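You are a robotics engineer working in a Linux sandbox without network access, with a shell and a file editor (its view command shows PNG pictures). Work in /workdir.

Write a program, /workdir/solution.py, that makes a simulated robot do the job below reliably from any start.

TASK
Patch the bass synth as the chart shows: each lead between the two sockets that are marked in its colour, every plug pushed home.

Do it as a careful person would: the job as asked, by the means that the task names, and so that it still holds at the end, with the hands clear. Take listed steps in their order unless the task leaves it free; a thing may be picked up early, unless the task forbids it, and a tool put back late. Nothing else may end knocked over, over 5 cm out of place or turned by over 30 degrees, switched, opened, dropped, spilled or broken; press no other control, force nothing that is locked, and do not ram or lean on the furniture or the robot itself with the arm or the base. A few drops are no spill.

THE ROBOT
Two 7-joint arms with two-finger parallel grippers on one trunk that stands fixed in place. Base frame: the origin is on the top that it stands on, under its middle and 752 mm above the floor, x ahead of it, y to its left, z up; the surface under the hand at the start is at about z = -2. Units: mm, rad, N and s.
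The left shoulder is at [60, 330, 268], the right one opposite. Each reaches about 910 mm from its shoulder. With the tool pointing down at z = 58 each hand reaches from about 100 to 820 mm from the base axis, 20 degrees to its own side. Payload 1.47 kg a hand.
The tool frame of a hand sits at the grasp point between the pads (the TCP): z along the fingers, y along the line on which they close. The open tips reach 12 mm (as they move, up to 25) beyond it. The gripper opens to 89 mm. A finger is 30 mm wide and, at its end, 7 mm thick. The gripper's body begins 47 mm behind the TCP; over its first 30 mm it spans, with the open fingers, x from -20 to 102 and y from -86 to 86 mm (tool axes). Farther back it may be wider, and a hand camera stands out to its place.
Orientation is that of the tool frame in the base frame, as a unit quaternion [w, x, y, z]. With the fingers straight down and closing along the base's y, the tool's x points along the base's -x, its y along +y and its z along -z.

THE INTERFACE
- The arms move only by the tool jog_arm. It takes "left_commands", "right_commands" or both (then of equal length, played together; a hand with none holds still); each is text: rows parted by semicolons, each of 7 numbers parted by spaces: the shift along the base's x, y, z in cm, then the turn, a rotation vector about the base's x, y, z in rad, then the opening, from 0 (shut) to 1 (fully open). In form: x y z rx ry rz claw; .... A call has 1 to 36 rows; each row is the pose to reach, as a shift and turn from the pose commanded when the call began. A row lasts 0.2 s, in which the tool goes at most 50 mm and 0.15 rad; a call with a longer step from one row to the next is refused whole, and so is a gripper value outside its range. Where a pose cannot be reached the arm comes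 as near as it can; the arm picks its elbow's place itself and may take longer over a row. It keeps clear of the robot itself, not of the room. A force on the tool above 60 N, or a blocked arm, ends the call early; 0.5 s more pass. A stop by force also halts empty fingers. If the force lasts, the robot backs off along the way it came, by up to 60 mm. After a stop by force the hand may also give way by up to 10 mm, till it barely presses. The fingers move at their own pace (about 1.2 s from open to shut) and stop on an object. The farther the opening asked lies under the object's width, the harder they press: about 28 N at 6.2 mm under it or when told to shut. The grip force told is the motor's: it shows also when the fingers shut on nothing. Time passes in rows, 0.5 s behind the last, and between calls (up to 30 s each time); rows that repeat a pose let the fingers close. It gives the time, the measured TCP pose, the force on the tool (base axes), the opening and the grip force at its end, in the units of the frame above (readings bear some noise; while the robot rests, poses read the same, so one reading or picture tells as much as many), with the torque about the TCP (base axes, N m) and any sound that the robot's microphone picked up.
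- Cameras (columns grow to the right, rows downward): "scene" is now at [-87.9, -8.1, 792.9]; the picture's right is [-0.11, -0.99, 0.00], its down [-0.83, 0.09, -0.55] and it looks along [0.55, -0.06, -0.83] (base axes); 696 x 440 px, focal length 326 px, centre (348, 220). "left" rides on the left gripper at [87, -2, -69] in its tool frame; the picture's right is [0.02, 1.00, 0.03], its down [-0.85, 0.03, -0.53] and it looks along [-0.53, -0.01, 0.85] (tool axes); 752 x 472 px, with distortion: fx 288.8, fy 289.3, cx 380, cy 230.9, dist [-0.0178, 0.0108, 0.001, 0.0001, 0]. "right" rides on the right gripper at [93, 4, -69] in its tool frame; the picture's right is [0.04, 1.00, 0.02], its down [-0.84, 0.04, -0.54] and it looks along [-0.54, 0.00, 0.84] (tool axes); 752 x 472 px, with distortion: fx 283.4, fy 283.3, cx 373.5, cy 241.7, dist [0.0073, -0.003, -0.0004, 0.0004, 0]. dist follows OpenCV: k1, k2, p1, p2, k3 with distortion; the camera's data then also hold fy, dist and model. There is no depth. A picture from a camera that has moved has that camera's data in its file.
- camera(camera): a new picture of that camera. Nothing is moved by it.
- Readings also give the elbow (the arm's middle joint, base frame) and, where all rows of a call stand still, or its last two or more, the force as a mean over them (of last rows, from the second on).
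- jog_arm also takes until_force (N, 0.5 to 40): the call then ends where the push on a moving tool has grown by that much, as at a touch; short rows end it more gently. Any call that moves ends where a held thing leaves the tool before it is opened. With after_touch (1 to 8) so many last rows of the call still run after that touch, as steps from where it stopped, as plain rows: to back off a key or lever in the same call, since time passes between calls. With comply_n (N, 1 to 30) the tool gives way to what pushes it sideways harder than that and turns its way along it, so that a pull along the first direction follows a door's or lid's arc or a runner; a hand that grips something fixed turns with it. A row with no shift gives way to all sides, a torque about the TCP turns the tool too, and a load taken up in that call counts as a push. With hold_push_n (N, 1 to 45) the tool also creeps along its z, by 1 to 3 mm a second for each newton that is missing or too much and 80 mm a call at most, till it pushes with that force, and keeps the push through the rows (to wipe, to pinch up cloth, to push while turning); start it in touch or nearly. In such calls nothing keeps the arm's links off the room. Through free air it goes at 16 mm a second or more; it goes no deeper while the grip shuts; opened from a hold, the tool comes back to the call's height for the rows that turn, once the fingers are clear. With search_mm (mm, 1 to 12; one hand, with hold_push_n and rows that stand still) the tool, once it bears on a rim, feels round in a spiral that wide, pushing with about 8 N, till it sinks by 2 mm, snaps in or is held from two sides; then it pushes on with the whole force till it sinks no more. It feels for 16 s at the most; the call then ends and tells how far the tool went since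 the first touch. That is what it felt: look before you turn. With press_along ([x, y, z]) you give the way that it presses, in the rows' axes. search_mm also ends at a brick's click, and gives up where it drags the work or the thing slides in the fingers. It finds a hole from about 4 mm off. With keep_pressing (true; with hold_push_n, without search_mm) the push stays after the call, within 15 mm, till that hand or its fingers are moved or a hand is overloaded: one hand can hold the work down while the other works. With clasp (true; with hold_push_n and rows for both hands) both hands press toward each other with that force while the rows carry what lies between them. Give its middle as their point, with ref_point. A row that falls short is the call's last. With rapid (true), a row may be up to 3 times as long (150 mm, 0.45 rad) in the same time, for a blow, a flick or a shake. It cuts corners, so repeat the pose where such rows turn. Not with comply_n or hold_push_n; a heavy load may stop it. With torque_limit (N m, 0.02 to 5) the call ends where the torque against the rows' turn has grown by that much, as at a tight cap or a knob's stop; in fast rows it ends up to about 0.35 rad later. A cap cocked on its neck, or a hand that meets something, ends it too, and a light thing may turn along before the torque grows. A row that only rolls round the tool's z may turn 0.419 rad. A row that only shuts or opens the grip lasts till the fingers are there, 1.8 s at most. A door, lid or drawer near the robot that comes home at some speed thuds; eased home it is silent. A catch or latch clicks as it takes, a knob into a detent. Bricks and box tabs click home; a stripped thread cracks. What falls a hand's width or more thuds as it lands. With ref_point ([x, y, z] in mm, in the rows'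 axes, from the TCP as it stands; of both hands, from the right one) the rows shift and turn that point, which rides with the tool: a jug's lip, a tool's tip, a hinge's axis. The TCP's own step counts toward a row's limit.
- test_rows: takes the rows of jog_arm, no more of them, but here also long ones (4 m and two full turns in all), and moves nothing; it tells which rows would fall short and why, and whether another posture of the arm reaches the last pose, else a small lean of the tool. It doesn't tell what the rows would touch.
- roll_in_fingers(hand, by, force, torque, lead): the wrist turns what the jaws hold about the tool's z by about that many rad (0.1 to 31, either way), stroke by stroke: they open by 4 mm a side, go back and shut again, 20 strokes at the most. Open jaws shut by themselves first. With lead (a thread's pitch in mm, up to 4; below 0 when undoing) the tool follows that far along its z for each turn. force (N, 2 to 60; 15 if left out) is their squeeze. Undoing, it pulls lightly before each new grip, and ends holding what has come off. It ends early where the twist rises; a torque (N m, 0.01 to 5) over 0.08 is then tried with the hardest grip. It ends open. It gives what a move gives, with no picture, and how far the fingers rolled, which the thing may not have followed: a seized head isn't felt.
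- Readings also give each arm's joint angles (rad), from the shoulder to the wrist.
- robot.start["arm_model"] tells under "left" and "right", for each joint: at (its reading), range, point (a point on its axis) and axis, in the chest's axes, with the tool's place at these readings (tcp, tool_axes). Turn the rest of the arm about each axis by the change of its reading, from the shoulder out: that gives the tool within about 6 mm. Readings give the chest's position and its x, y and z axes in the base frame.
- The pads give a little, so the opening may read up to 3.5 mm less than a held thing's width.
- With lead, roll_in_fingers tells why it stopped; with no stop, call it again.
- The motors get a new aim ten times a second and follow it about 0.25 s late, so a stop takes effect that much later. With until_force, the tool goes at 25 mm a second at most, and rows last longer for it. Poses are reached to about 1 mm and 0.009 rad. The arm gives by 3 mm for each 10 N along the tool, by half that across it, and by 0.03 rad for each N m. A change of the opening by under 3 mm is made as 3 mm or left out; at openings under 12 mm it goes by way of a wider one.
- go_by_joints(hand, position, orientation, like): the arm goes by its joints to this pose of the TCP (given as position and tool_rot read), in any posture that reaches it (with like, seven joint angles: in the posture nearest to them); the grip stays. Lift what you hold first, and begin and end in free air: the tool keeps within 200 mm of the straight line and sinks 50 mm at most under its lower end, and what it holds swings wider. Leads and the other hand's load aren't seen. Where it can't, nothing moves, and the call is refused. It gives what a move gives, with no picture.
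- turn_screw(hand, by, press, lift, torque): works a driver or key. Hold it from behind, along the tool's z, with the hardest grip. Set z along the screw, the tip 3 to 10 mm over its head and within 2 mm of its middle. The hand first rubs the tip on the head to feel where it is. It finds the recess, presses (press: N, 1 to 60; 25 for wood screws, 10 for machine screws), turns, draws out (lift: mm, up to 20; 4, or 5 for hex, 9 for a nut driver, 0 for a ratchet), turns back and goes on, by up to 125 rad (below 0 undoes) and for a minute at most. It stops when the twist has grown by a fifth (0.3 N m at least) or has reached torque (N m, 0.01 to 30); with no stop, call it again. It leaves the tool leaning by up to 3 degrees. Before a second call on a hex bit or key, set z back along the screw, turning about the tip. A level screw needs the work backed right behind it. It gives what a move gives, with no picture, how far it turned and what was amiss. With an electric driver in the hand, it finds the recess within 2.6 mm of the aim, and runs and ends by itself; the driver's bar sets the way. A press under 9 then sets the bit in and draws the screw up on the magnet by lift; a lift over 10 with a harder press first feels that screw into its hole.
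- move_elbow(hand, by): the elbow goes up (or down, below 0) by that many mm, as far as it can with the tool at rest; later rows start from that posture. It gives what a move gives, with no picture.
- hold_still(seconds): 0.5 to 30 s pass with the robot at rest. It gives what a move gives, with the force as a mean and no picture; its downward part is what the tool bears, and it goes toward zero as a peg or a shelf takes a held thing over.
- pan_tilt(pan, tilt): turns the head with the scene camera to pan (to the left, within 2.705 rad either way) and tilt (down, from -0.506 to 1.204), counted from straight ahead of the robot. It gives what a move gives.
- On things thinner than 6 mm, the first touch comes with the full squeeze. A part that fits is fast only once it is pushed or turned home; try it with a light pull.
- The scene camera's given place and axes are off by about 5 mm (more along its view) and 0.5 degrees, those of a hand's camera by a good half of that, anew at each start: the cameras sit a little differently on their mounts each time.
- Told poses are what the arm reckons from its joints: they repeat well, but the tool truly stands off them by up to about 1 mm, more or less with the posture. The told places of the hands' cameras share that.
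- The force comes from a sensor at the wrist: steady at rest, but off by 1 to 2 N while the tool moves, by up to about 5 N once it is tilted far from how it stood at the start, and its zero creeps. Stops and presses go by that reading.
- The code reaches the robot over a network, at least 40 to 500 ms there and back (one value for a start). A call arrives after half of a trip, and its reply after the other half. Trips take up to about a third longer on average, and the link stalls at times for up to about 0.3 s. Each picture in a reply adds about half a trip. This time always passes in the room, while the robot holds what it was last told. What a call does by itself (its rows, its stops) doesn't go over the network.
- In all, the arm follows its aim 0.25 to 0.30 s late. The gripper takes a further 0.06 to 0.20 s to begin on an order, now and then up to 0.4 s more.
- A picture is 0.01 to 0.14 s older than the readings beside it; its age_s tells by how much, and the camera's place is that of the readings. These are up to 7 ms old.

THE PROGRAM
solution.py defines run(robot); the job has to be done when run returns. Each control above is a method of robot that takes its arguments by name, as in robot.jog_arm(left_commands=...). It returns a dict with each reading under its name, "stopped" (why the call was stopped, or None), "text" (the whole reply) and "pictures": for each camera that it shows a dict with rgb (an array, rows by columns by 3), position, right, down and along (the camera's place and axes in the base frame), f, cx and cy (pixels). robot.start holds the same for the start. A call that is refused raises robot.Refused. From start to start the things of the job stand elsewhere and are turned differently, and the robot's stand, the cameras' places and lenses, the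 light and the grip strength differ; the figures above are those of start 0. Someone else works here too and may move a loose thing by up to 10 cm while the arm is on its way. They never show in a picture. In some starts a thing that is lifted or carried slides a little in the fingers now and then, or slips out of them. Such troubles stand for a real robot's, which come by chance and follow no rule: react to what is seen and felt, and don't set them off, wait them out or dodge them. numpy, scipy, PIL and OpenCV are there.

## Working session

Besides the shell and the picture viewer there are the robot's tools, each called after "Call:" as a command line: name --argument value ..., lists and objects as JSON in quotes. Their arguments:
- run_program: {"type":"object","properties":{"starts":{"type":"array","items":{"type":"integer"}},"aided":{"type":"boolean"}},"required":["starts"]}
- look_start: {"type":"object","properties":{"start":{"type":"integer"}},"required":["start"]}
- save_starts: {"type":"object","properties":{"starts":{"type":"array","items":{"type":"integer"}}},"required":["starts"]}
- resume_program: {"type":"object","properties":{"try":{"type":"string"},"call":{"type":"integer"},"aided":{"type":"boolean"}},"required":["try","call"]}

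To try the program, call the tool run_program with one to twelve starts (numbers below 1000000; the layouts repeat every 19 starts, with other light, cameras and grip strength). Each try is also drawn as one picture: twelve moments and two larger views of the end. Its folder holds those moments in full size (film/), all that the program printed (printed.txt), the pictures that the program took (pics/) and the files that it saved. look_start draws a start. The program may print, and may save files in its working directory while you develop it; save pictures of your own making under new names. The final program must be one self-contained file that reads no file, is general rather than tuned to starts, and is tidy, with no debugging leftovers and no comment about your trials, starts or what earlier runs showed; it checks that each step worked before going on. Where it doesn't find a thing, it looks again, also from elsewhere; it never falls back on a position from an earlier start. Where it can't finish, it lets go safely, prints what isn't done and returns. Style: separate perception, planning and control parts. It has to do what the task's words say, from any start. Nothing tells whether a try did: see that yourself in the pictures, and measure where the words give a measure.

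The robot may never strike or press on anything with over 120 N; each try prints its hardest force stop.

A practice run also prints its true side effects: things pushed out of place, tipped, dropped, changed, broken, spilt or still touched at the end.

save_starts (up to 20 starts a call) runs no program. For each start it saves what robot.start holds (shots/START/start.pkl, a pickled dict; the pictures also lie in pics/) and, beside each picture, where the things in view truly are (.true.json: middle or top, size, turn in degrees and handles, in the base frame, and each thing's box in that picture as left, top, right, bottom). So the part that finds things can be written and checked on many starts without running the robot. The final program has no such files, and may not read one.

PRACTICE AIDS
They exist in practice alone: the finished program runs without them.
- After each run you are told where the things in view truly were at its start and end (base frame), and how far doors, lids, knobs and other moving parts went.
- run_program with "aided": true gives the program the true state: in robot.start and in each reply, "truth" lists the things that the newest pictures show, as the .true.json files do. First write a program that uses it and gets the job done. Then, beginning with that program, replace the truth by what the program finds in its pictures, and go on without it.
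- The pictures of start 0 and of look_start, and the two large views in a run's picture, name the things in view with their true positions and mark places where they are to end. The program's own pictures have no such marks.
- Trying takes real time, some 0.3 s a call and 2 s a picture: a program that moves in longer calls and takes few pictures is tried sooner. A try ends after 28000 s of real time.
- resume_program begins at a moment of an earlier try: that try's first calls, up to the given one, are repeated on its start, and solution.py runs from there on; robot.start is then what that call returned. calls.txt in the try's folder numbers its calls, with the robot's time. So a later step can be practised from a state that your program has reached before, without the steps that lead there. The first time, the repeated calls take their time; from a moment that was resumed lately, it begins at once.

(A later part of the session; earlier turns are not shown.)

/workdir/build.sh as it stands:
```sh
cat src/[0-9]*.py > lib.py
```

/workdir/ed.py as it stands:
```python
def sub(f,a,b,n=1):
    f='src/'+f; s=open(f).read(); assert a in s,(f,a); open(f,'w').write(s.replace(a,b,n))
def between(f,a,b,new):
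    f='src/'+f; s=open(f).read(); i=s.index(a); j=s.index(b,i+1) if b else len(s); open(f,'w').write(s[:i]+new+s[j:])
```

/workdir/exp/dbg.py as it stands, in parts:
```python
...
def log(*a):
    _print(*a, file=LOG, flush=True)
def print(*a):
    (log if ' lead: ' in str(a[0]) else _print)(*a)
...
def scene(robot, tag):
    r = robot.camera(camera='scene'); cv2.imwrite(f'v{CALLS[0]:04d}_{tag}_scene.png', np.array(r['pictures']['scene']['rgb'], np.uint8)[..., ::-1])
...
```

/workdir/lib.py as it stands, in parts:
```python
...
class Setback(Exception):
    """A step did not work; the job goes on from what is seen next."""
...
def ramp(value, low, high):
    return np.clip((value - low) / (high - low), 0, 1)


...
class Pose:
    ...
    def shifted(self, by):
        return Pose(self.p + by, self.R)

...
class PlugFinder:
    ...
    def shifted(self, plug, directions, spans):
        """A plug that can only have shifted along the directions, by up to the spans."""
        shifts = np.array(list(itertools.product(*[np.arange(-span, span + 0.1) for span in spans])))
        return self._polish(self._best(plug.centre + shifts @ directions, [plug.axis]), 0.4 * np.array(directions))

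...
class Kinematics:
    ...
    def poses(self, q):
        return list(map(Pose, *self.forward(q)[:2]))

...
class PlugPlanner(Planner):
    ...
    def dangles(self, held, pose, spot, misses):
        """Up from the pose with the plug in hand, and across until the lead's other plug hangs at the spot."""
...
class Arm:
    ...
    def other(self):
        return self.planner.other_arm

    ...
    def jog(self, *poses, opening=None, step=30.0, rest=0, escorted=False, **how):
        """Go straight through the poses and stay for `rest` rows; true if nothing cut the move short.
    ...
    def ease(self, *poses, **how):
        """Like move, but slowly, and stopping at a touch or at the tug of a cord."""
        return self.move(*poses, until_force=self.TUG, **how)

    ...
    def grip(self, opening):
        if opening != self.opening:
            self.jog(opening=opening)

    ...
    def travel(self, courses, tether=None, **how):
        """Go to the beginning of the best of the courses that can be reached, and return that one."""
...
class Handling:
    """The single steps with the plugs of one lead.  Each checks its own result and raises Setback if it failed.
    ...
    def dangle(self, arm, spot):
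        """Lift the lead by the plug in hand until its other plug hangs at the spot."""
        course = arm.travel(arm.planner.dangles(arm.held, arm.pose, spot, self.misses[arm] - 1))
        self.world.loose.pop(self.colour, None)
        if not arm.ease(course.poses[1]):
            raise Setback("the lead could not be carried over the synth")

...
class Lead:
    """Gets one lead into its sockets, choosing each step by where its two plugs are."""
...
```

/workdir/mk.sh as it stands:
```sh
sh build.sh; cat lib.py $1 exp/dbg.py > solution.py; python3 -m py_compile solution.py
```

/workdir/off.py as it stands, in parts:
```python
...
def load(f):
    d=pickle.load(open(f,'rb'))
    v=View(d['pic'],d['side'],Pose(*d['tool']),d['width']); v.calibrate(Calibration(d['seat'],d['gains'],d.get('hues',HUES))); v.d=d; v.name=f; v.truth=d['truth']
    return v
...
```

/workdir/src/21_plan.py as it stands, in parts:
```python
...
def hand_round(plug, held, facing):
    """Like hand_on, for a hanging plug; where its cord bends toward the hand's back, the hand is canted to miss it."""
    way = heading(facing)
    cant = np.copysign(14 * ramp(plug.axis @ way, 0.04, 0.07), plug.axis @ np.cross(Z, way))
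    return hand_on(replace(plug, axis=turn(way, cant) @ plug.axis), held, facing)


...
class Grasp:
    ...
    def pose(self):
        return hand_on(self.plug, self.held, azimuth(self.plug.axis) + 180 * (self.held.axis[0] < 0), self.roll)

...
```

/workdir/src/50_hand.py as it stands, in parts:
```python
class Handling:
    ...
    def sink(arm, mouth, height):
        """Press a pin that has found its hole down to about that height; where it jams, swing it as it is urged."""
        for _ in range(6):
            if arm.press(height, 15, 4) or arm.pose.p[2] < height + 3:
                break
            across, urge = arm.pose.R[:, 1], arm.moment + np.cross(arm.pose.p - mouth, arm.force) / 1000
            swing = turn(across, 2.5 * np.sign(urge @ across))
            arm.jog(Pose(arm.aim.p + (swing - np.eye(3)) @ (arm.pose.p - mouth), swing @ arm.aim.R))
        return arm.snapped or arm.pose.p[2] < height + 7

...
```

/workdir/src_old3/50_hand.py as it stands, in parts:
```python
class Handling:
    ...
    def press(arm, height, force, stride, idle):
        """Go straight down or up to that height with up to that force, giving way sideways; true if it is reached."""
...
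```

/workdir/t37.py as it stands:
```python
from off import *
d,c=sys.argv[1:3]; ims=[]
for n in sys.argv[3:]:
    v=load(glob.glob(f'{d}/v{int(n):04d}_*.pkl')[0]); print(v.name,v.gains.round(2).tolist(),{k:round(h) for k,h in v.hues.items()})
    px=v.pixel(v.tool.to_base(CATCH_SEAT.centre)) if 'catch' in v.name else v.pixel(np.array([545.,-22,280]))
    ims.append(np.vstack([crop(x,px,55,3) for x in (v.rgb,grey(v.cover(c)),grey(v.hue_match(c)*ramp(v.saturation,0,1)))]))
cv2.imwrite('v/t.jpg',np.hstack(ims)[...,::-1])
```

```bash
cd /workdir && n=$(grep -n '!!' runs/024_start391/log.txt | head -1 | cut -d: -f1); sed -n "$((n-42)),$((n+42))p" runs/024_start391/log.txt | cut -c1-215; python3 t37.py runs/024_start2028 green 173 175 177 179 195 197
```

```text
runs/024_start2028/v0173_catch.pkl [1.0, 1.0099999904632568, 0.9900000095367432] {'red': 3, 'orange': 23, 'yellow': 45, 'green': 137, 'blue': 216, 'purple': 267}
runs/024_start2028/v0175_catch.pkl [1.0, 1.0099999904632568, 0.9900000095367432] {'red': 3, 'orange': 23, 'yellow': 45, 'green': 137, 'blue': 216, 'purple': 267}
runs/024_start2028/v0177_catch.pkl [1.0, 1.0099999904632568, 0.9900000095367432] {'red': 3, 'orange': 23, 'yellow': 45, 'green': 137, 'blue': 216, 'purple': 267}
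runs/024_start2028/v0179_catch.pkl [1.0, 1.0099999904632568, 0.9900000095367432] {'red': 3, 'orange': 23, 'yellow': 45, 'green': 137, 'blue': 216, 'purple': 267}
runs/024_start2028/v0195_catch.pkl [1.0, 1.0099999904632568, 0.9900000095367432] {'red': 3, 'orange': 23, 'yellow': 45, 'green': 137, 'blue': 216, 'purple': 267}
runs/024_start2028/v0197_catch.pkl [1.0, 1.0099999904632568, 0.9900000095367432] {'red': 3, 'orange': 23, 'yellow': 45, 'green': 137, 'blue': 216, 'purple': 267}sed: invalid option -- '3'
Usage: sed [OPTION]... {script-only-if-no-other-script} [input-file]...

  -n, --quiet, --silent
                 suppress automatic printing of pattern space
      --debug
                 annotate program execution
  -e script, --expression=script
                 add the script to the commands to be executed
  -f script-file, --file=script-file
                 add the contents of script-file to the commands to be executed
  --follow-symlinks
                 follow symlinks when processing in place
  -i[SUFFIX], --in-place[=SUFFIX]
                 edit files in place (makes backup if SUFFIX supplied)
  -l N, --line-length=N
                 specify the desired line-wrap length for the 'l' command
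  --posix
                 disable all GNU extensions.
  -E, -r, --regexp-extended
                 use extended regular expressions in the script
                 (for portability use POSIX -E).
  -s, --separate
                 consider files as separate rather than as a single,
                 continuous long stream.
      --sandbox
                 operate in sandbox mode (disable e/r/w commands).
  -u, --unbuffered
                 load minimal amounts of data from the input files and flush
                 the output buffers more often
  -z, --null-data
                 separate lines by NUL characters
      --help     display this help and exit
      --version  output version information and exit

If no -e, --expression, -f, or --file option is given, then the first
non-option argument is taken as the sed script to interpret.  All
remaining arguments are names of input files; if no input files are
specified, then the standard input is read.

GNU sed home page: <https://www.gnu.org/software/sed/>.
General help using GNU software: <https://www.gnu.org/gethelp/>.
```

View /workdir/v/t.jpg

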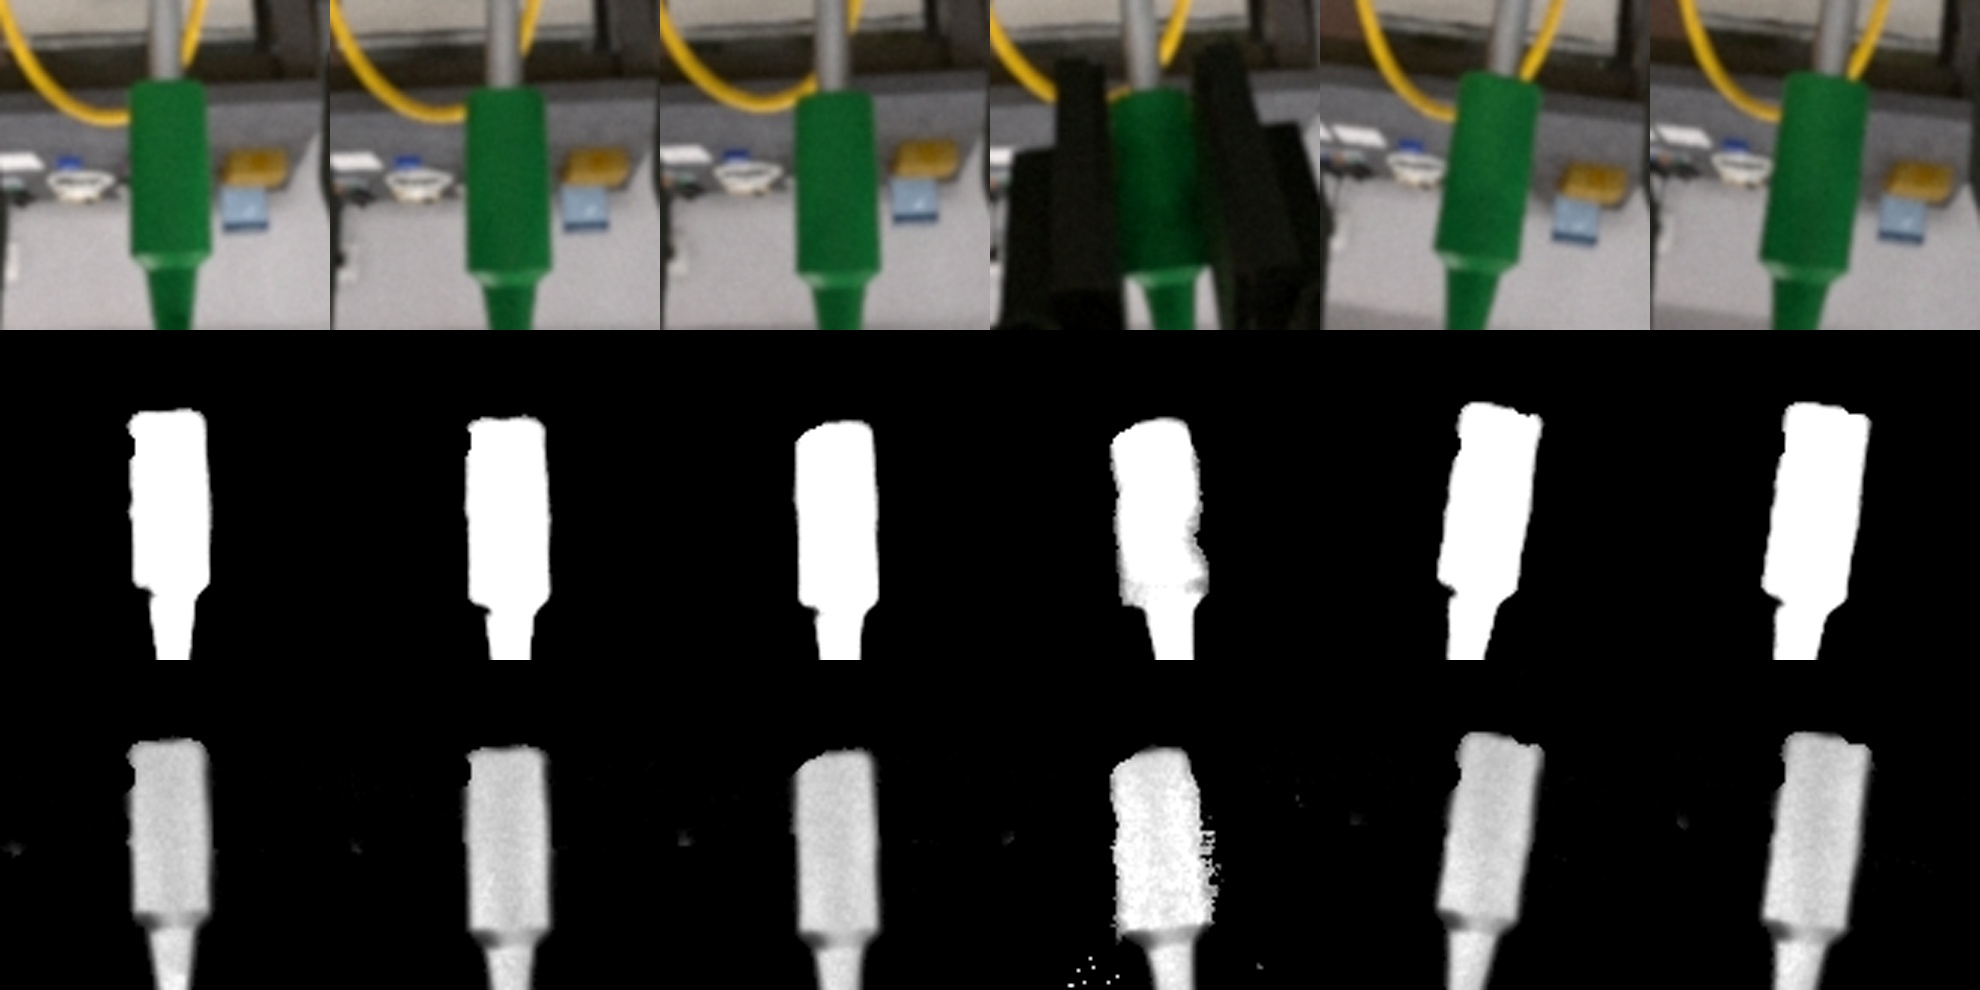

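```bash
cd /workdir && grep -n '!!' runs/024_start391/log.txt; head -20 runs/024_start391/log.txt | cut -c1-200; n=$(grep -n 'jams' runs/024_start391/log.txt | head -1 | cut -d: -f1); sed -n "$((n-42)),$((n+36))p" runs/024_start391/log.txt | grep -v "pic v" | cut -c1-200
```

```text
39:   !! travel the left arm found no way
130:   !! next_step the plug jams
#1 2.6 l swing<travel<park [320.0, 280.0, 340.0] F [0.3, -0.1, -0.4] w 88.8 q [ 0.2 -0.7 -0.   2.3 -0.   1.5 -1.9] dq 0.03  
   > travel = Course(cost -0.9 None q [ 0.2 -0.7  0.   2.3  0.   1.5 -1.9] z [ 0.  0. -1.])
#2 4.6 r swing<travel<view_chart [371.3, -191.3, 339.3] F [-0.3, 0.1, 0.4] w 88.8 q [ 0.7 -0.1 -0.3  1.8 -0.   1.9 -2.6] dq 0.00  
#3 6.5 r swing<travel<view_chart [411.2, -74.4, 196.5] F [-0.1, -0.4, 0.0] w 88.8 q [ 0.3  0.7  0.1  1.4  0.4  2.  -2.7] dq 0.04  
   > travel = Course(cost 0.1 None q [ 0.3  0.7  0.   1.4  0.4  2.  -2.7] z [-0.8  0.1 -0.5])
   pic v0004_view_chart 6.5
#5 8.8 r swing<travel<view_chart [406.3, -143.1, 212.8] F [-0.3, 0.3, 0.2] w 88.8 q [ 0.2  0.4 -0.   1.7  0.5  1.9 -2.6] dq 0.02  
   > travel = Course(cost 0.0 None q [ 0.2  0.4  0.   1.7  0.5  1.9 -2.6] z [-0.8  0.4 -0.5])
   pic v0006_view_chart 8.8
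#7 11.2 l swing<travel<park [320.1, 319.4, 339.7] F [-0.2, 0.2, 0.2] w 88.8 q [ 0.  -0.7  0.   2.3  0.   1.5 -2.1] dq 0.02  
   > travel = Course(cost -1.1 None q [ 0.  -0.7  0.   2.3  0.   1.5 -2.1] z [ 0.  0. -1.])
#8 12.9 r swing<travel<view_panel [527.6, -231.4, 143.4] F [-0.3, -0.6, 0.1] w 88.8 q [-0.   0.4  0.   1.8  0.5  1.4 -2.5] dq 0.01  
   > travel = Course(cost 0.3 None q [-0.   0.4  0.   1.8  0.5  1.4 -2.5] z [-0.4  0.4 -0.8])
   pic v0009_view_panel 12.9
#10 15.3 r swing<travel<view_panel [480.5, -157.8, 178.4] F [0.0, 0.0, 0.2] w 88.8 q [ 0.4 -0.1  0.   2.3 -0.1  0.7 -2.7] dq 0.02  
   > travel = Course(cost 1.0 None q [ 0.4 -0.1 -0.   2.3 -0.1  0.7 -2.7] z [ 0.2  0.  -1. ])
   pic v0011_view_panel 15.3
#12 21.8 r swing<travel<view_panel [461.6, -204.5, 284.5] F [0.1, 0.1, 0.7] w 88.8 q [ 0.2 -0.2  0.   2.2  0.2  1.2  1.8] dq 0.02  
   > travel = Course(cost 0.0 None q [ 0.2 -0.2 -0.   2.2  0.2  1.2  1.8] z [ 0.   0.2 -1. ])
   pic v0013_view_panel 21.8
#61 155.4 l catch<hand_over [433.3, 18.3, 297.2] F [0.3, 0.0, -0.3] w 50.0   
#62 158.0 l catch<hand_over [476.3, 10.6, 297.5] F [0.2, -0.3, -0.3] w 50.0   
   > shifted [ 0.1 -0.2] q1.00
#64 160.3 l grip<pinch<close_on [476.5, 10.3, 297.4] F [0.1, -0.1, 0.4] w 13.2   
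   > shifted [ 0.5 -0.2] q0.96
   > shifted [ 0.3 -0.3] q0.93
#67 171.7 r glide [600.0, -138.0, 551.3] F [0.4, -0.1, 0.0] w 13.2  {'until_force': 4.0} 
   > travel = Course(cost 0.6 None q [ 0.3 -0.1 -0.2  1.6  0.9  1.1 -1.2] z [ 0.4  0.7 -0.5])
#68 184.1 l glide [408.3, -262.3, 249.4] F [0.4, 0.2, 0.1] w 13.2 other [531.9, -411.1, 504.0] [0.9, -0.3, 0.3]  {'until_force': 4.0} 
   > travel = Course(cost 0.8 163.99 q [ 1.1  0.5  0.1  1.5 -0.6  0.9 -1.9] z [ 0.5 -0.2 -0.8])
   > shifted [-0.5 -0.1] q0.96
   > locate = [Synth([ 474.2 -166.4   50.1] -10.0) 0.93]
#70 191.6 l insert [466.6, -278.3, 114.3] F [0.2, -0.2, -0.1] w 13.2 other [590.2, -426.6, 368.0] [0.4, -0.4, 0.3]  {'until_force': 4.0} 
#71 193.2 l feel_for_hole<insert [468.8, -278.6, 108.7] F [0.3, -0.1, -0.1] w 13.2   
#72 194.4 l press<feel_for_hole<insert [468.6, -278.6, 106.4] F [0.2, -0.1, 0.0] w 13.2   
#73 196.5 l press<feel_for_hole<insert [468.8, -278.9, 105.9] F [0.1, 0.5, 2.2] w 13.2   
#74 197.7 l press<feel_for_hole<insert [468.7, -278.9, 105.9] F [-0.1, 1.0, 3.8] w 13.2   
#75 199.7 l feel_for_hole<insert [468.6, -279.5, 108.4] F [0.3, 0.0, -0.1] w 13.2   
#76 201.2 l feel_for_hole<insert [465.5, -277.5, 110.3] F [0.4, 0.1, 0.2] w 13.2   
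#77 202.4 l press<feel_for_hole<insert [465.5, -277.8, 108.8] F [0.2, 0.2, 0.3] w 13.2   
#78 203.6 l press<feel_for_hole<insert [465.6, -277.5, 106.2] F [0.4, -0.1, 0.1] w 13.2   
#79 204.8 l press<feel_for_hole<insert [465.5, -277.6, 105.3] F [0.3, -0.1, 0.0] w 13.2   
#80 206.1 l press<feel_for_hole<insert [465.6, -277.8, 103.0] F [0.2, 0.0, -0.1] w 13.2   
#81 207.3 l press<feel_for_hole<insert [465.5, -278.0, 101.1] F [0.1, -0.5, 0.3] w 13.2   
#82 208.5 l press<sink<insert [465.6, -278.1, 97.2] F [0.1, -0.2, 0.7] w 13.2 M [0.0, 0.04, -0.01]   
#83 209.8 l press<sink<insert [465.6, -278.2, 96.3] F [-0.8, 1.4, 4.5] w 13.2 M [0.1, 0.09, 0.01]   
#84 210.9 l press<sink<insert [465.4, -278.0, 95.2] F [-1.0, 1.5, 7.3] w 13.2 M [0.07, -0.02, 0.02]   
#85 212.2 l press<sink<insert [465.4, -278.1, 95.0] F [-2.6, 3.8, 12.3] w 13.2 M [0.24, 0.03, 0.08]   
#86 213.4 l press<sink<insert [465.4, -277.7, 94.8] F [-0.7, 1.5, 12.1] w 13.2 M [0.14, -0.01, 0.05]   
#87 214.6 l press<sink<insert [465.4, -277.7, 94.8] F [-1.2, 1.9, 13.3] w 13.2 M [0.13, -0.03, 0.05]   
#88 215.7 l sink<insert [467.1, -277.9, 89.9] F [3.0, -2.6, 5.7] w 13.2 M [-0.15, -0.19, -0.05]   
#89 216.9 l press<sink<insert [467.3, -278.1, 90.0] F [3.2, -3.3, 2.6] w 13.2 M [-0.08, -0.12, -0.01]   
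#90 218.1 l press<sink<insert [467.6, -278.3, 90.0] F [3.0, -2.7, 0.1] w 13.2 M [-0.1, -0.06, -0.03]   
#91 219.4 l press<sink<insert [467.5, -278.5, 90.2] F [2.7, -3.6, 0.1] w 13.2 M [-0.12, 0.0, -0.04]   
#92 220.6 l press<sink<insert [468.4, -279.2, 100.1] F [-1.9, 2.6, -0.4] w 13.2 M [0.13, 0.14, 0.0]   
#93 221.8 l press<insert [467.4, -279.2, 105.0] F [0.1, 0.0, -0.3] w 13.2   
#94 223.0 l press<insert [467.4, -279.2, 110.2] F [0.3, 0.2, 0.3] w 13.2   
#95 224.2 l press<insert [467.3, -278.6, 116.4] F [0.6, 0.2, -0.4] w 13.2   
   !! next_step the plug jams
yellow lead: the plug jams
#97 227.1 r glide [591.1, -400.6, 348.5] F [0.0, -0.3, 0.1] w 13.2  {'until_force': 4.0} 
   > travel = Course(cost 0.5 None q [ 0.1  0.1 -0.6  1.9  1.1  1.4 -1.9] z [ 0.4  0.8 -0.5])
#98 233.8 l glide [407.6, -269.3, 249.7] F [0.1, -0.1, -0.1] w 13.2 other [531.1, -392.1, 481.2] [0.2, -0.2, -0.3]  {'until_force': 4.0} 
   > travel = Course(cost 0.8 169.99 q [ 1.1  0.5  0.1  1.4 -0.6  1.  -1.8] z [ 0.5 -0.1 -0.8])
   > shifted [ 0.6 -0.3] q0.92
   > locate = [Synth([ 473.9 -166.6   50.1] -10.0) 0.93]
#100 241.3 l insert [466.5, -280.1, 113.6] F [0.2, 0.1, 0.1] w 13.2 other [590.0, -401.9, 345.6] [0.2, -0.4, -0.3]  {'until_force': 4.0} 
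#101 243.0 l feel_for_hole<insert [467.9, -280.1, 109.7] F [0.2, 0.1, 0.3] w 13.2   
#102 244.2 l press<feel_for_hole<insert [468.0, -280.4, 107.4] F [0.3, 0.1, 0.0] w 13.2   
#103 245.5 l press<feel_for_hole<insert [467.9, -280.2, 106.4] F [0.0, -0.3, -0.1] w 13.2   
#104 246.8 l press<feel_for_hole<insert [468.0, -280.7, 105.6] F [-0.3, 0.2, 2.5] w 13.2   
#105 248.0 l press<feel_for_hole<insert [467.9, -280.7, 105.6] F [-0.7, 0.8, 3.4] w 13.2   
#106 249.3 l feel_for_hole<insert [467.5, -280.1, 108.5] F [0.3, 0.0, -0.1] w 13.2   
#107 250.8 l feel_for_hole<insert [466.1, -280.0, 110.1] F [0.2, 0.3, -0.1] w 13.2   
#108 252.0 l press<feel_for_hole<insert [466.0, -279.9, 107.6] F [0.4, 0.2, 0.3] w 13.2   
#109 253.3 l press<feel_for_hole<insert [466.0, -280.0, 106.9] F [-0.1, -0.1, 0.3] w 13.2   
#110 254.5 l press<feel_for_hole<insert [466.1, -280.1, 104.5] F [0.2, -0.3, -0.2] w 13.2   
#111 255.7 l press<feel_for_hole<insert [465.7, -280.1, 103.5] F [-0.4, -0.3, -0.3] w 13.2   
#112 257.0 l press<feel_for_hole<insert [465.5, -280.3, 101.4] F [-0.7, -0.2, -0.2] w 13.2   
#113 258.2 l press<sink<insert [465.8, -280.6, 97.2] F [-0.6, 2.5, 0.2] w 13.2 M [0.1, 0.04, 0.01]   
#114 259.4 l press<sink<insert [465.7, -280.3, 96.7] F [-1.4, 3.4, 4.0] w 13.2 M [0.19, 0.07, 0.05]   
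#115 260.6 l press<sink<insert [465.4, -280.2, 95.6] F [-0.7, 2.4, 6.6] w 13.2 M [0.16, -0.03, 0.05]   
#116 261.8 l press<sink<insert [465.2, -280.1, 90.8] F [0.1, 1.8, 5.6] w 13.2 M [0.06, -0.05, 0.0]   
#117 262.9 l insert [465.2, -280.4, 90.8] F [-0.3, 2.8, 1.3] w 13.2   
#118 264.3 l grip<let_go<insert [465.2, -280.5, 90.8] F [0.2, 0.1, 0.1] w 20.8   
#119 265.7 l take_hold<push_home [471.7, -280.9, 94.3] F [0.2, 0.1, -0.6] w 20.8   
   > shifted [ 4.6 -0.9] q0.99
   > gap_under  [1 0] = 13.55
#121 267.7 l grip<take_hold<push_home [472.0, -280.9, 94.9] F [-0.1, 0.2, 0.0] w 13.2   
#122 268.9 l press<push_home [472.0, -281.0, 94.8] F [-1.7, 2.6, 4.8] w 13.2   
#123 270.2 l press<push_home [471.5, -281.0, 93.4] F [-0.6, 1.2, 5.5] w 13.2   
#124 271.4 l press<push_home [471.5, -281.0, 92.9] F [-1.5, 2.9, 9.1] w 13.2   
#125 272.6 l press<push_home [471.4, -281.0, 92.2] F [-2.0, 3.2, 12.1] w 13.2   
```

```bash
cd /workdir && cat > e.py <<'E'
from ed import *
sub('50_hand.py','if arm.press(height, 15, 4) or arm.pose.p[2] < height + 3:','if arm.pose.p[2] <= height or arm.press(height, 15, 4) or arm.pose.p[2] < height + 3:')
sub('21_plan.py','14 * ramp(plug.axis @ way, 0.04, 0.07)','14 * (plug.axis @ way > 0.025)')
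E
python3 e.py; for k in 1 2 3 4 5 6 7 8; do echo "--- e$k"; cat exp/e$k.py; done; for r in 013 014 015 016 017 019 020 021 022; do echo $r $(ls -d runs/${r}_* | sed 's/.*start//'); done; sed -n 36,41p runs/024_start391/log.txt | cut -c1-200
```

```text
--- e1
def run(robot):
    L=Arm(robot,'left'); Rr=Arm(robot,'right')
    print(L.move([500,-60,300],rot(Y,32)@DOWN)['text'])
    print(snap(robot,'left','a0')['reply'])
    L.move([480,-60,160]); snap(robot,'left','a1')
    L.move([480,20,140]); snap(robot,'left','a2')
    L.move([480,-140,140]); snap(robot,'left','a3')
    L.move([420,-20,250],rot(Y,70)@DOWN); snap(robot,'left','a4')
    Rr.move([370,-400,70],rot(Y,20)@DOWN); snap(robot,'right','b0')
    Rr.move(w=14,hold=3); snap(robot,'right','b1')
    Rr.move([450,-170,300],DOWN)
    L.move([450,100,300],DOWN)
    L.move([430,30,290],rot(X,-58)@rot(Z,-90)@DOWN); snap(robot,'left','c0')
    Rr.move(R=rot(Z,90)@DOWN); snap(robot,'left','c1')
    Rr.move(w=34,hold=3); snap(robot,'left','c2')
    snap(robot,'scene','s0')
--- e2
def run(robot):
    L=Arm(robot,'left'); A=Arm(robot,'right')
    # observer
    A.move([560,-230,170],ori(-90,-25))
    snap(robot,'right','o0')
    c=np.array([473,160,5.]); a=az(-89)
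    R=ori(-89,60)
    print(robot.test_rows(left_commands='0 0 0 0 0 1.57 1')['text'])
    r=robot.go_by_joints(hand='left',position=[473,220,200],orientation=R2q(R)); L.r=r; L.sync(); print(r['text'])
    G=np.array([-15,0,24.])+6*np.array([np.sin(np.radians(60)),0,-np.cos(np.radians(60))])   # on the plug axis, above the pad corner
    g=c+a*(5-17)
    L.move(g-R@G+Z*40,R,w=34); snap(robot,'left','g0')
    L.move(g-R@G+Z*6)
    L.move(g-R@G-Z*6,step=1,until_force=3)
    L.move(L.p+Z*1.0); snap(robot,'left','g1')
    G=L.mR.T@(g-L.mp); print('G',G)
    L.move(w=0); snap(robot,'left','g2')
    L.move(L.p+Z*130); truth(snap(robot,'left','g3'),'orange')
    S=np.array([559.6,15.3,57])
    R=ori(150,-30)
    L.move(S+[0,60,0]+Z*(47+50)-R@G,ori(-130,0))
    L.move(S+Z*(47+10)-R@G,R); truth(snap(robot,'left','i0'),'orange'); snap(robot,'right','o1'); snap(robot,'scene','s1')
--- e3
def run(robot):
    L=Arm(robot,'left'); A=Arm(robot,'right')
    r=robot.go_by_joints(hand='right',position=[560,-130,140],orientation=R2q(ori(110,45))); A.r=r; A.sync(); print(A.q)
    L.move(L.p-Z*12,step=2,until_force=3)
    L.move(hold=2,hold_push_n=10,search_mm=5,press_along=[0,0,-1])
    for i in range(16):
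        L.move(L.p-Z*2.5+np.r_[L.F[:2]*0.25,0]+az(150)*0.3,hold=2)
        if L.F[2]>35: break
    truth(snap(robot,'left','i2'),'orange'); snap(robot,'right','o2')
    L.move(hold=6,hold_push_n=1,press_along=[0,0,-1])
    L.move(w=28)
    L.move(L.p-L.R[:,2]*60+Z*20); truth(snap(robot,'left','i3'),'orange');snap(robot,'right','o3')
--- e4
def gj(A,p,R,**k):
    t=time.time(); A.r=A.robot.go_by_joints(hand=A.side,position=[float(v) for v in p],orientation=R2q(R),**k); A.sync(); print('gj',A.r['time_s'],A.mp,A.q,A.r['stopped'],time.time()-t)
def run(robot):
    L=Arm(robot,'left'); A=Arm(robot,'right')
    print(time.time())
    gj(L,[480,0,260],ori(180,0)); L.move(w=30)
    gj(A,[450,-190,370],ori(-90,-63)); snap(robot,'right','h0'); pickle.dump(L.r,open('h0r.pkl','wb'))
    gj(L,[450,60,260],ori(270,0)); snap(robot,'right','h1'); pickle.dump(L.r,open('h1r.pkl','wb'))
    gj(A,[480,-130,260],ori(-90,-63))
    c=np.array([473,160,5.]); a=az(-89)
    R=ori(-89,60)
    gj(L,[473,220,200],R)
    G=np.array([-10,0,21.])
    g=c+a*(5-17)
    L.move(g-R@G+Z*6)
    L.move(g-R@G-Z*6,step=1,until_force=3)
    L.move(L.p+Z*.7)
    L.move(w=0)
    L.move(L.p+Z*300,step=30); truth(snap(robot,'right','d0'),'orange')
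    L.move(L.p+Z*130,step=20); truth(snap(robot,'right','d1'),'orange')
    L.move([400,270,L.p[2]],ori(200,30),step=20); truth(snap(robot,'right','d2'),'orange');truth(snap(robot,'right','d2'),'orange')
    L.move([480,260,340],ori(190,10),step=20); truth(snap(robot,'right','d3'),'orange')
    L.move([560,180,220],ori(180,-10),step=20); truth(snap(robot,'right','d4'),'orange')
    S=np.array([560,12,60]); R=ori(180,-30)
    L.move(S+Z*(47+10)-R@G,R); truth(snap(robot,'right','d5'),'orange'); snap(robot,'scene','s1')
    print(time.time())
--- e5
def run(robot):
    world = World(0.0)
    arms = both_arms(robot, world)
    Survey(robot, arms, world).run()
    print(world.synth.origin, '%.1f %.3f %.1f'%(world.synth.yaw,world.scale,world.table), world.chart.frame.p, [round(float(a.kinematics.least_swing),2) for a in arms])
    log(world.chart.patch)
    for arm in sorted(arms,key=lambda a:a.parked):
      try:
        c=world.synth.point([-60,arm.sign*290],-62)
        for dx in (0,1):
            arm.travel(arm.planner.viewpoints(c+np.array([0,arm.sign*(80*dx-40),0]),[360,330],arm.sign*np.array([90,110,70,130]),[17,8]))
            v=arm.look()
        c=world.synth.point([-220,arm.sign*330],-62); c[0]=240; c[1]=arm.sign*(540 if arm.sign>0 else 620)
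        arm.travel(arm.planner.courses([([Pose(c+Z*150,attitude(f,0)),Pose(c+Z*20,attitude(f,0))],0,None) for f in (90,180,-90)]))
        R=arm.pose.R
        arm.move(Pose(c+Z*34,R),opening=14)
        arm.move(Pose(c+Z*16,R),step=1.5,until_force=3)
        print('touch %.1f'%(arm.pose.p[2]-world.table))
        arm.move(arm.pose.shifted(Z*150),opening=89)
      except Setback as e: print(e)
      arm.park()
--- e6
Lead.SETBACKS=2
_catch=Handling.catch
def catch(self,arm,plug,facing):
    for i in range(14):
        v=arm.look(); self.finder(v).shifted(plug,[v.camera.R[:,0],Z,heading(facing)],[30,3,0]); 
        if i%4==3: arm.wait(3)
    return _catch(self,arm,plug,facing)
Handling.catch=catch
def run(robot):
    world = World(table=0.0)
    arms = both_arms(robot, world)
    views = Survey(robot, arms, world).run()
    panel = PanelPrint(views, world.synth)
    colour='orange' if world.synth.origin[1]<-40 else 'yellow'
    points = np.concatenate([lead_points(view, colour, world.synth) for view in views])
    Lead(arms, world, panel, colour, np.median(points, 0) if len(points) else world.synth.origin).patch()
--- e7
Lead.SETBACKS=5
_p7=Lead.patch
def after(self):
    _p7(self)
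    for a in self.arms:
        if a.held:
            try: self.set_down(a)
            except Setback: self.steps.let_go(a)
    try:
        arm=self.free_arm(self.world.synth.origin)
        arm.grip(89)
        arm.travel(arm.planner.viewpoints(self.world.synth.origin+40*Z,[330,360],arm.sign*np.array([170,190,150,120]),[0,-10]))
        arm.look()
    except Setback as e: print(e)
Lead.patch=after
--- e8
Lead.SETBACKS=5
_p7=Lead.patch
def after(self):
    _p7(self)
    scene(self.arms[0].robot,'after')
    for a in self.arms:
        if a.held:
            try: self.set_down(a)
            except Setback: self.steps.let_go(a)
    if self.colour=='red':
        for arm in self.arms:
          for f,t in ((170,-20),(110,-20),(60,-15),(170,10)):
            try:
                arm.other.park(); arm.rise(); arm.grip(89)
                arm.travel(arm.planner.viewpoints(self.world.synth.origin+20*Z,[300,330,360],-arm.sign*np.array([f,f-15,f+15])*(1 if f==170 else -1),[t,t+10]))
                arm.look()
            except Setback as e: log(e)
Lead.patch=after
013 0 5
014 0 5
015 0 11 2 5 7 8
016 0 11 2 4 5 8
017 191 192 196 198 199 202 203 204 205 206 207 208
019
020
021
022
#24 43.6 l swing<travel<view_panel [461.6, -110.2, 284.5] F [0.3, -0.2, -0.1] w 88.8 q [ 0.8  0.3 -0.1  1.6  0.2  1.1  2.4] dq 0.06  
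   > travel = Course(cost 0.0 None q [ 0.8  0.3 -0.   1.6  0.1  1.1  2.4] z [ 0.  -0.2 -1. ])
   pic v0025_view_panel 43.6
   !! travel the left arm found no way
#26 45.7 l swing<travel<view_panel [407.8, -116.1, 460.7] F [0.5, -0.1, 0.5] w 88.8 q [ 1.  -0.1  0.   1.8 -0.3  0.9  2.4] dq 0.10  
#27 47.3 l swing<travel<view_panel [313.4, -170.3, 230.5] F [0.3, 0.1, -0.3] w 88.8 q [ 1.3  0.2  0.   1.9 -0.9  1.1  1.9] dq 0.05  ls: cannot access 'runs/019_*': No such file or directory
ls: cannot access 'runs/020_*': No such file or directory
ls: cannot access 'runs/021_*': No such file or directory
ls: cannot access 'runs/022_*': No such file or directory
```

```bash
cd /workdir && df -h . | tail -1 && cat > exp/e12.py <<'E'
Lead.SETBACKS=7
STAGES=['over','second','hoist','holder','lift','catcher']; PLAN={}
def release(steps,stage,arm):
    if PLAN.get(steps.colour)==stage:
        PLAN.pop(steps.colour); log('   !! TEST release at',stage)
        if stage=='lift': arm.ease(arm.pose.shifted(90*Z))
        h=arm.held; arm.held=None
        arm.grip(45); arm.jog(rest=4); arm.grip(0)
        arm.held=h; arm.jog()
_po=patching_order; _ps=patch_synth
def patch_synth(robot,arms,world):
    global SEED; SEED=int(abs(robot.start['left_position'][1])*10)%6
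    return _ps(robot,arms,world)
def patching_order(patch):
    o=_po(patch); PLAN.update({c:STAGES[(k+SEED)%6] for k,c in enumerate(o)}); print(*[c[0]+':'+s for c,s in PLAN.items()]); return o
def dangle(self, arm, spot):
    release(self,'lift',arm)
    course = arm.travel(arm.planner.dangles(arm.held, arm.pose, spot, self.misses[arm] - 1))
    self.world.loose.pop(self.colour, None)
    release(self,'hoist',arm)
    if not arm.ease(course.poses[1]):
        raise Setback("the lead could not be carried over the synth")
    release(self,'over',arm)
Handling.dangle=dangle
_bo=Handling.bring_over
def bring_over(self,arm,socket):
    if arm.other.held: release(self,'holder',arm.other)
    else: release(self,'second',arm)
    f=_bo(self,arm,socket)
    if arm.other.held: release(self,'catcher',arm)
    return f
Handling.bring_over=bring_over
_p7=Lead.patch
def after(self):
    self.passes=getattr(self,'passes',0)+1
    if self.passes>2 or self.done: return
    _p7(self)
    scene(self.arms[0].robot,'after')
Lead.patch=after
E
sh mk.sh exp/e12.py; python3 - <<'E'
import pickle
for k in range(19):
    s=pickle.load(open(f'/workdir/shots/{k}/start.pkl','rb')); print(k,int(abs(s['left_position'][1])*10)%6,end='; ')
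E
cat lg.py
```

```text
/dev/vda        252G   12G   70G  15% /
0 4; 1 0; 2 0; 3 4; 4 3; 5 0; 6 1; 7 1; 8 3; 9 2; 10 3; 11 5; 12 5; 13 3; 14 5; 15 3; 16 0; 17 4; 18 5; import sys,re,numpy as np
# condensed: setbacks, synth moves, large forces
for d in sys.argv[1:]:
    print('##',d); last=None; n='0'
    for l in open(d+'/log.txt'):
        l=l.rstrip()
        m=re.match(r'#(\d+) ([\d.]+)?',l)
        if m: n=m.group(1)
        if l.startswith('====='): print(l,n)
        elif '!! next_step' in l or '!! step' in l: print('  ',n,l.strip().replace('next_step ',''))
        elif '> locate' in l:
            v=np.array([float(x) for x in re.findall(r'-?\d+\.\d*',l)])
            if last is None or np.linalg.norm(v[:2]-last[:2])>4 or abs(v[3]-last[3])>1.5: print('  ',n,'synth',v.tolist())
            last=v
        elif m and ' F [' in l and 'push_home' not in l and 'sink' not in l and 'feel_for' not in l:
            f=np.array(eval(re.search(r' F (\[.*?\])',l).group(1)))
            if np.linalg.norm(f)>6.5 or 'heard' in l or 'left the' in l: print('  ',l[:60],f,l[l.find("['"):][:80] if "['" in l else '')
```

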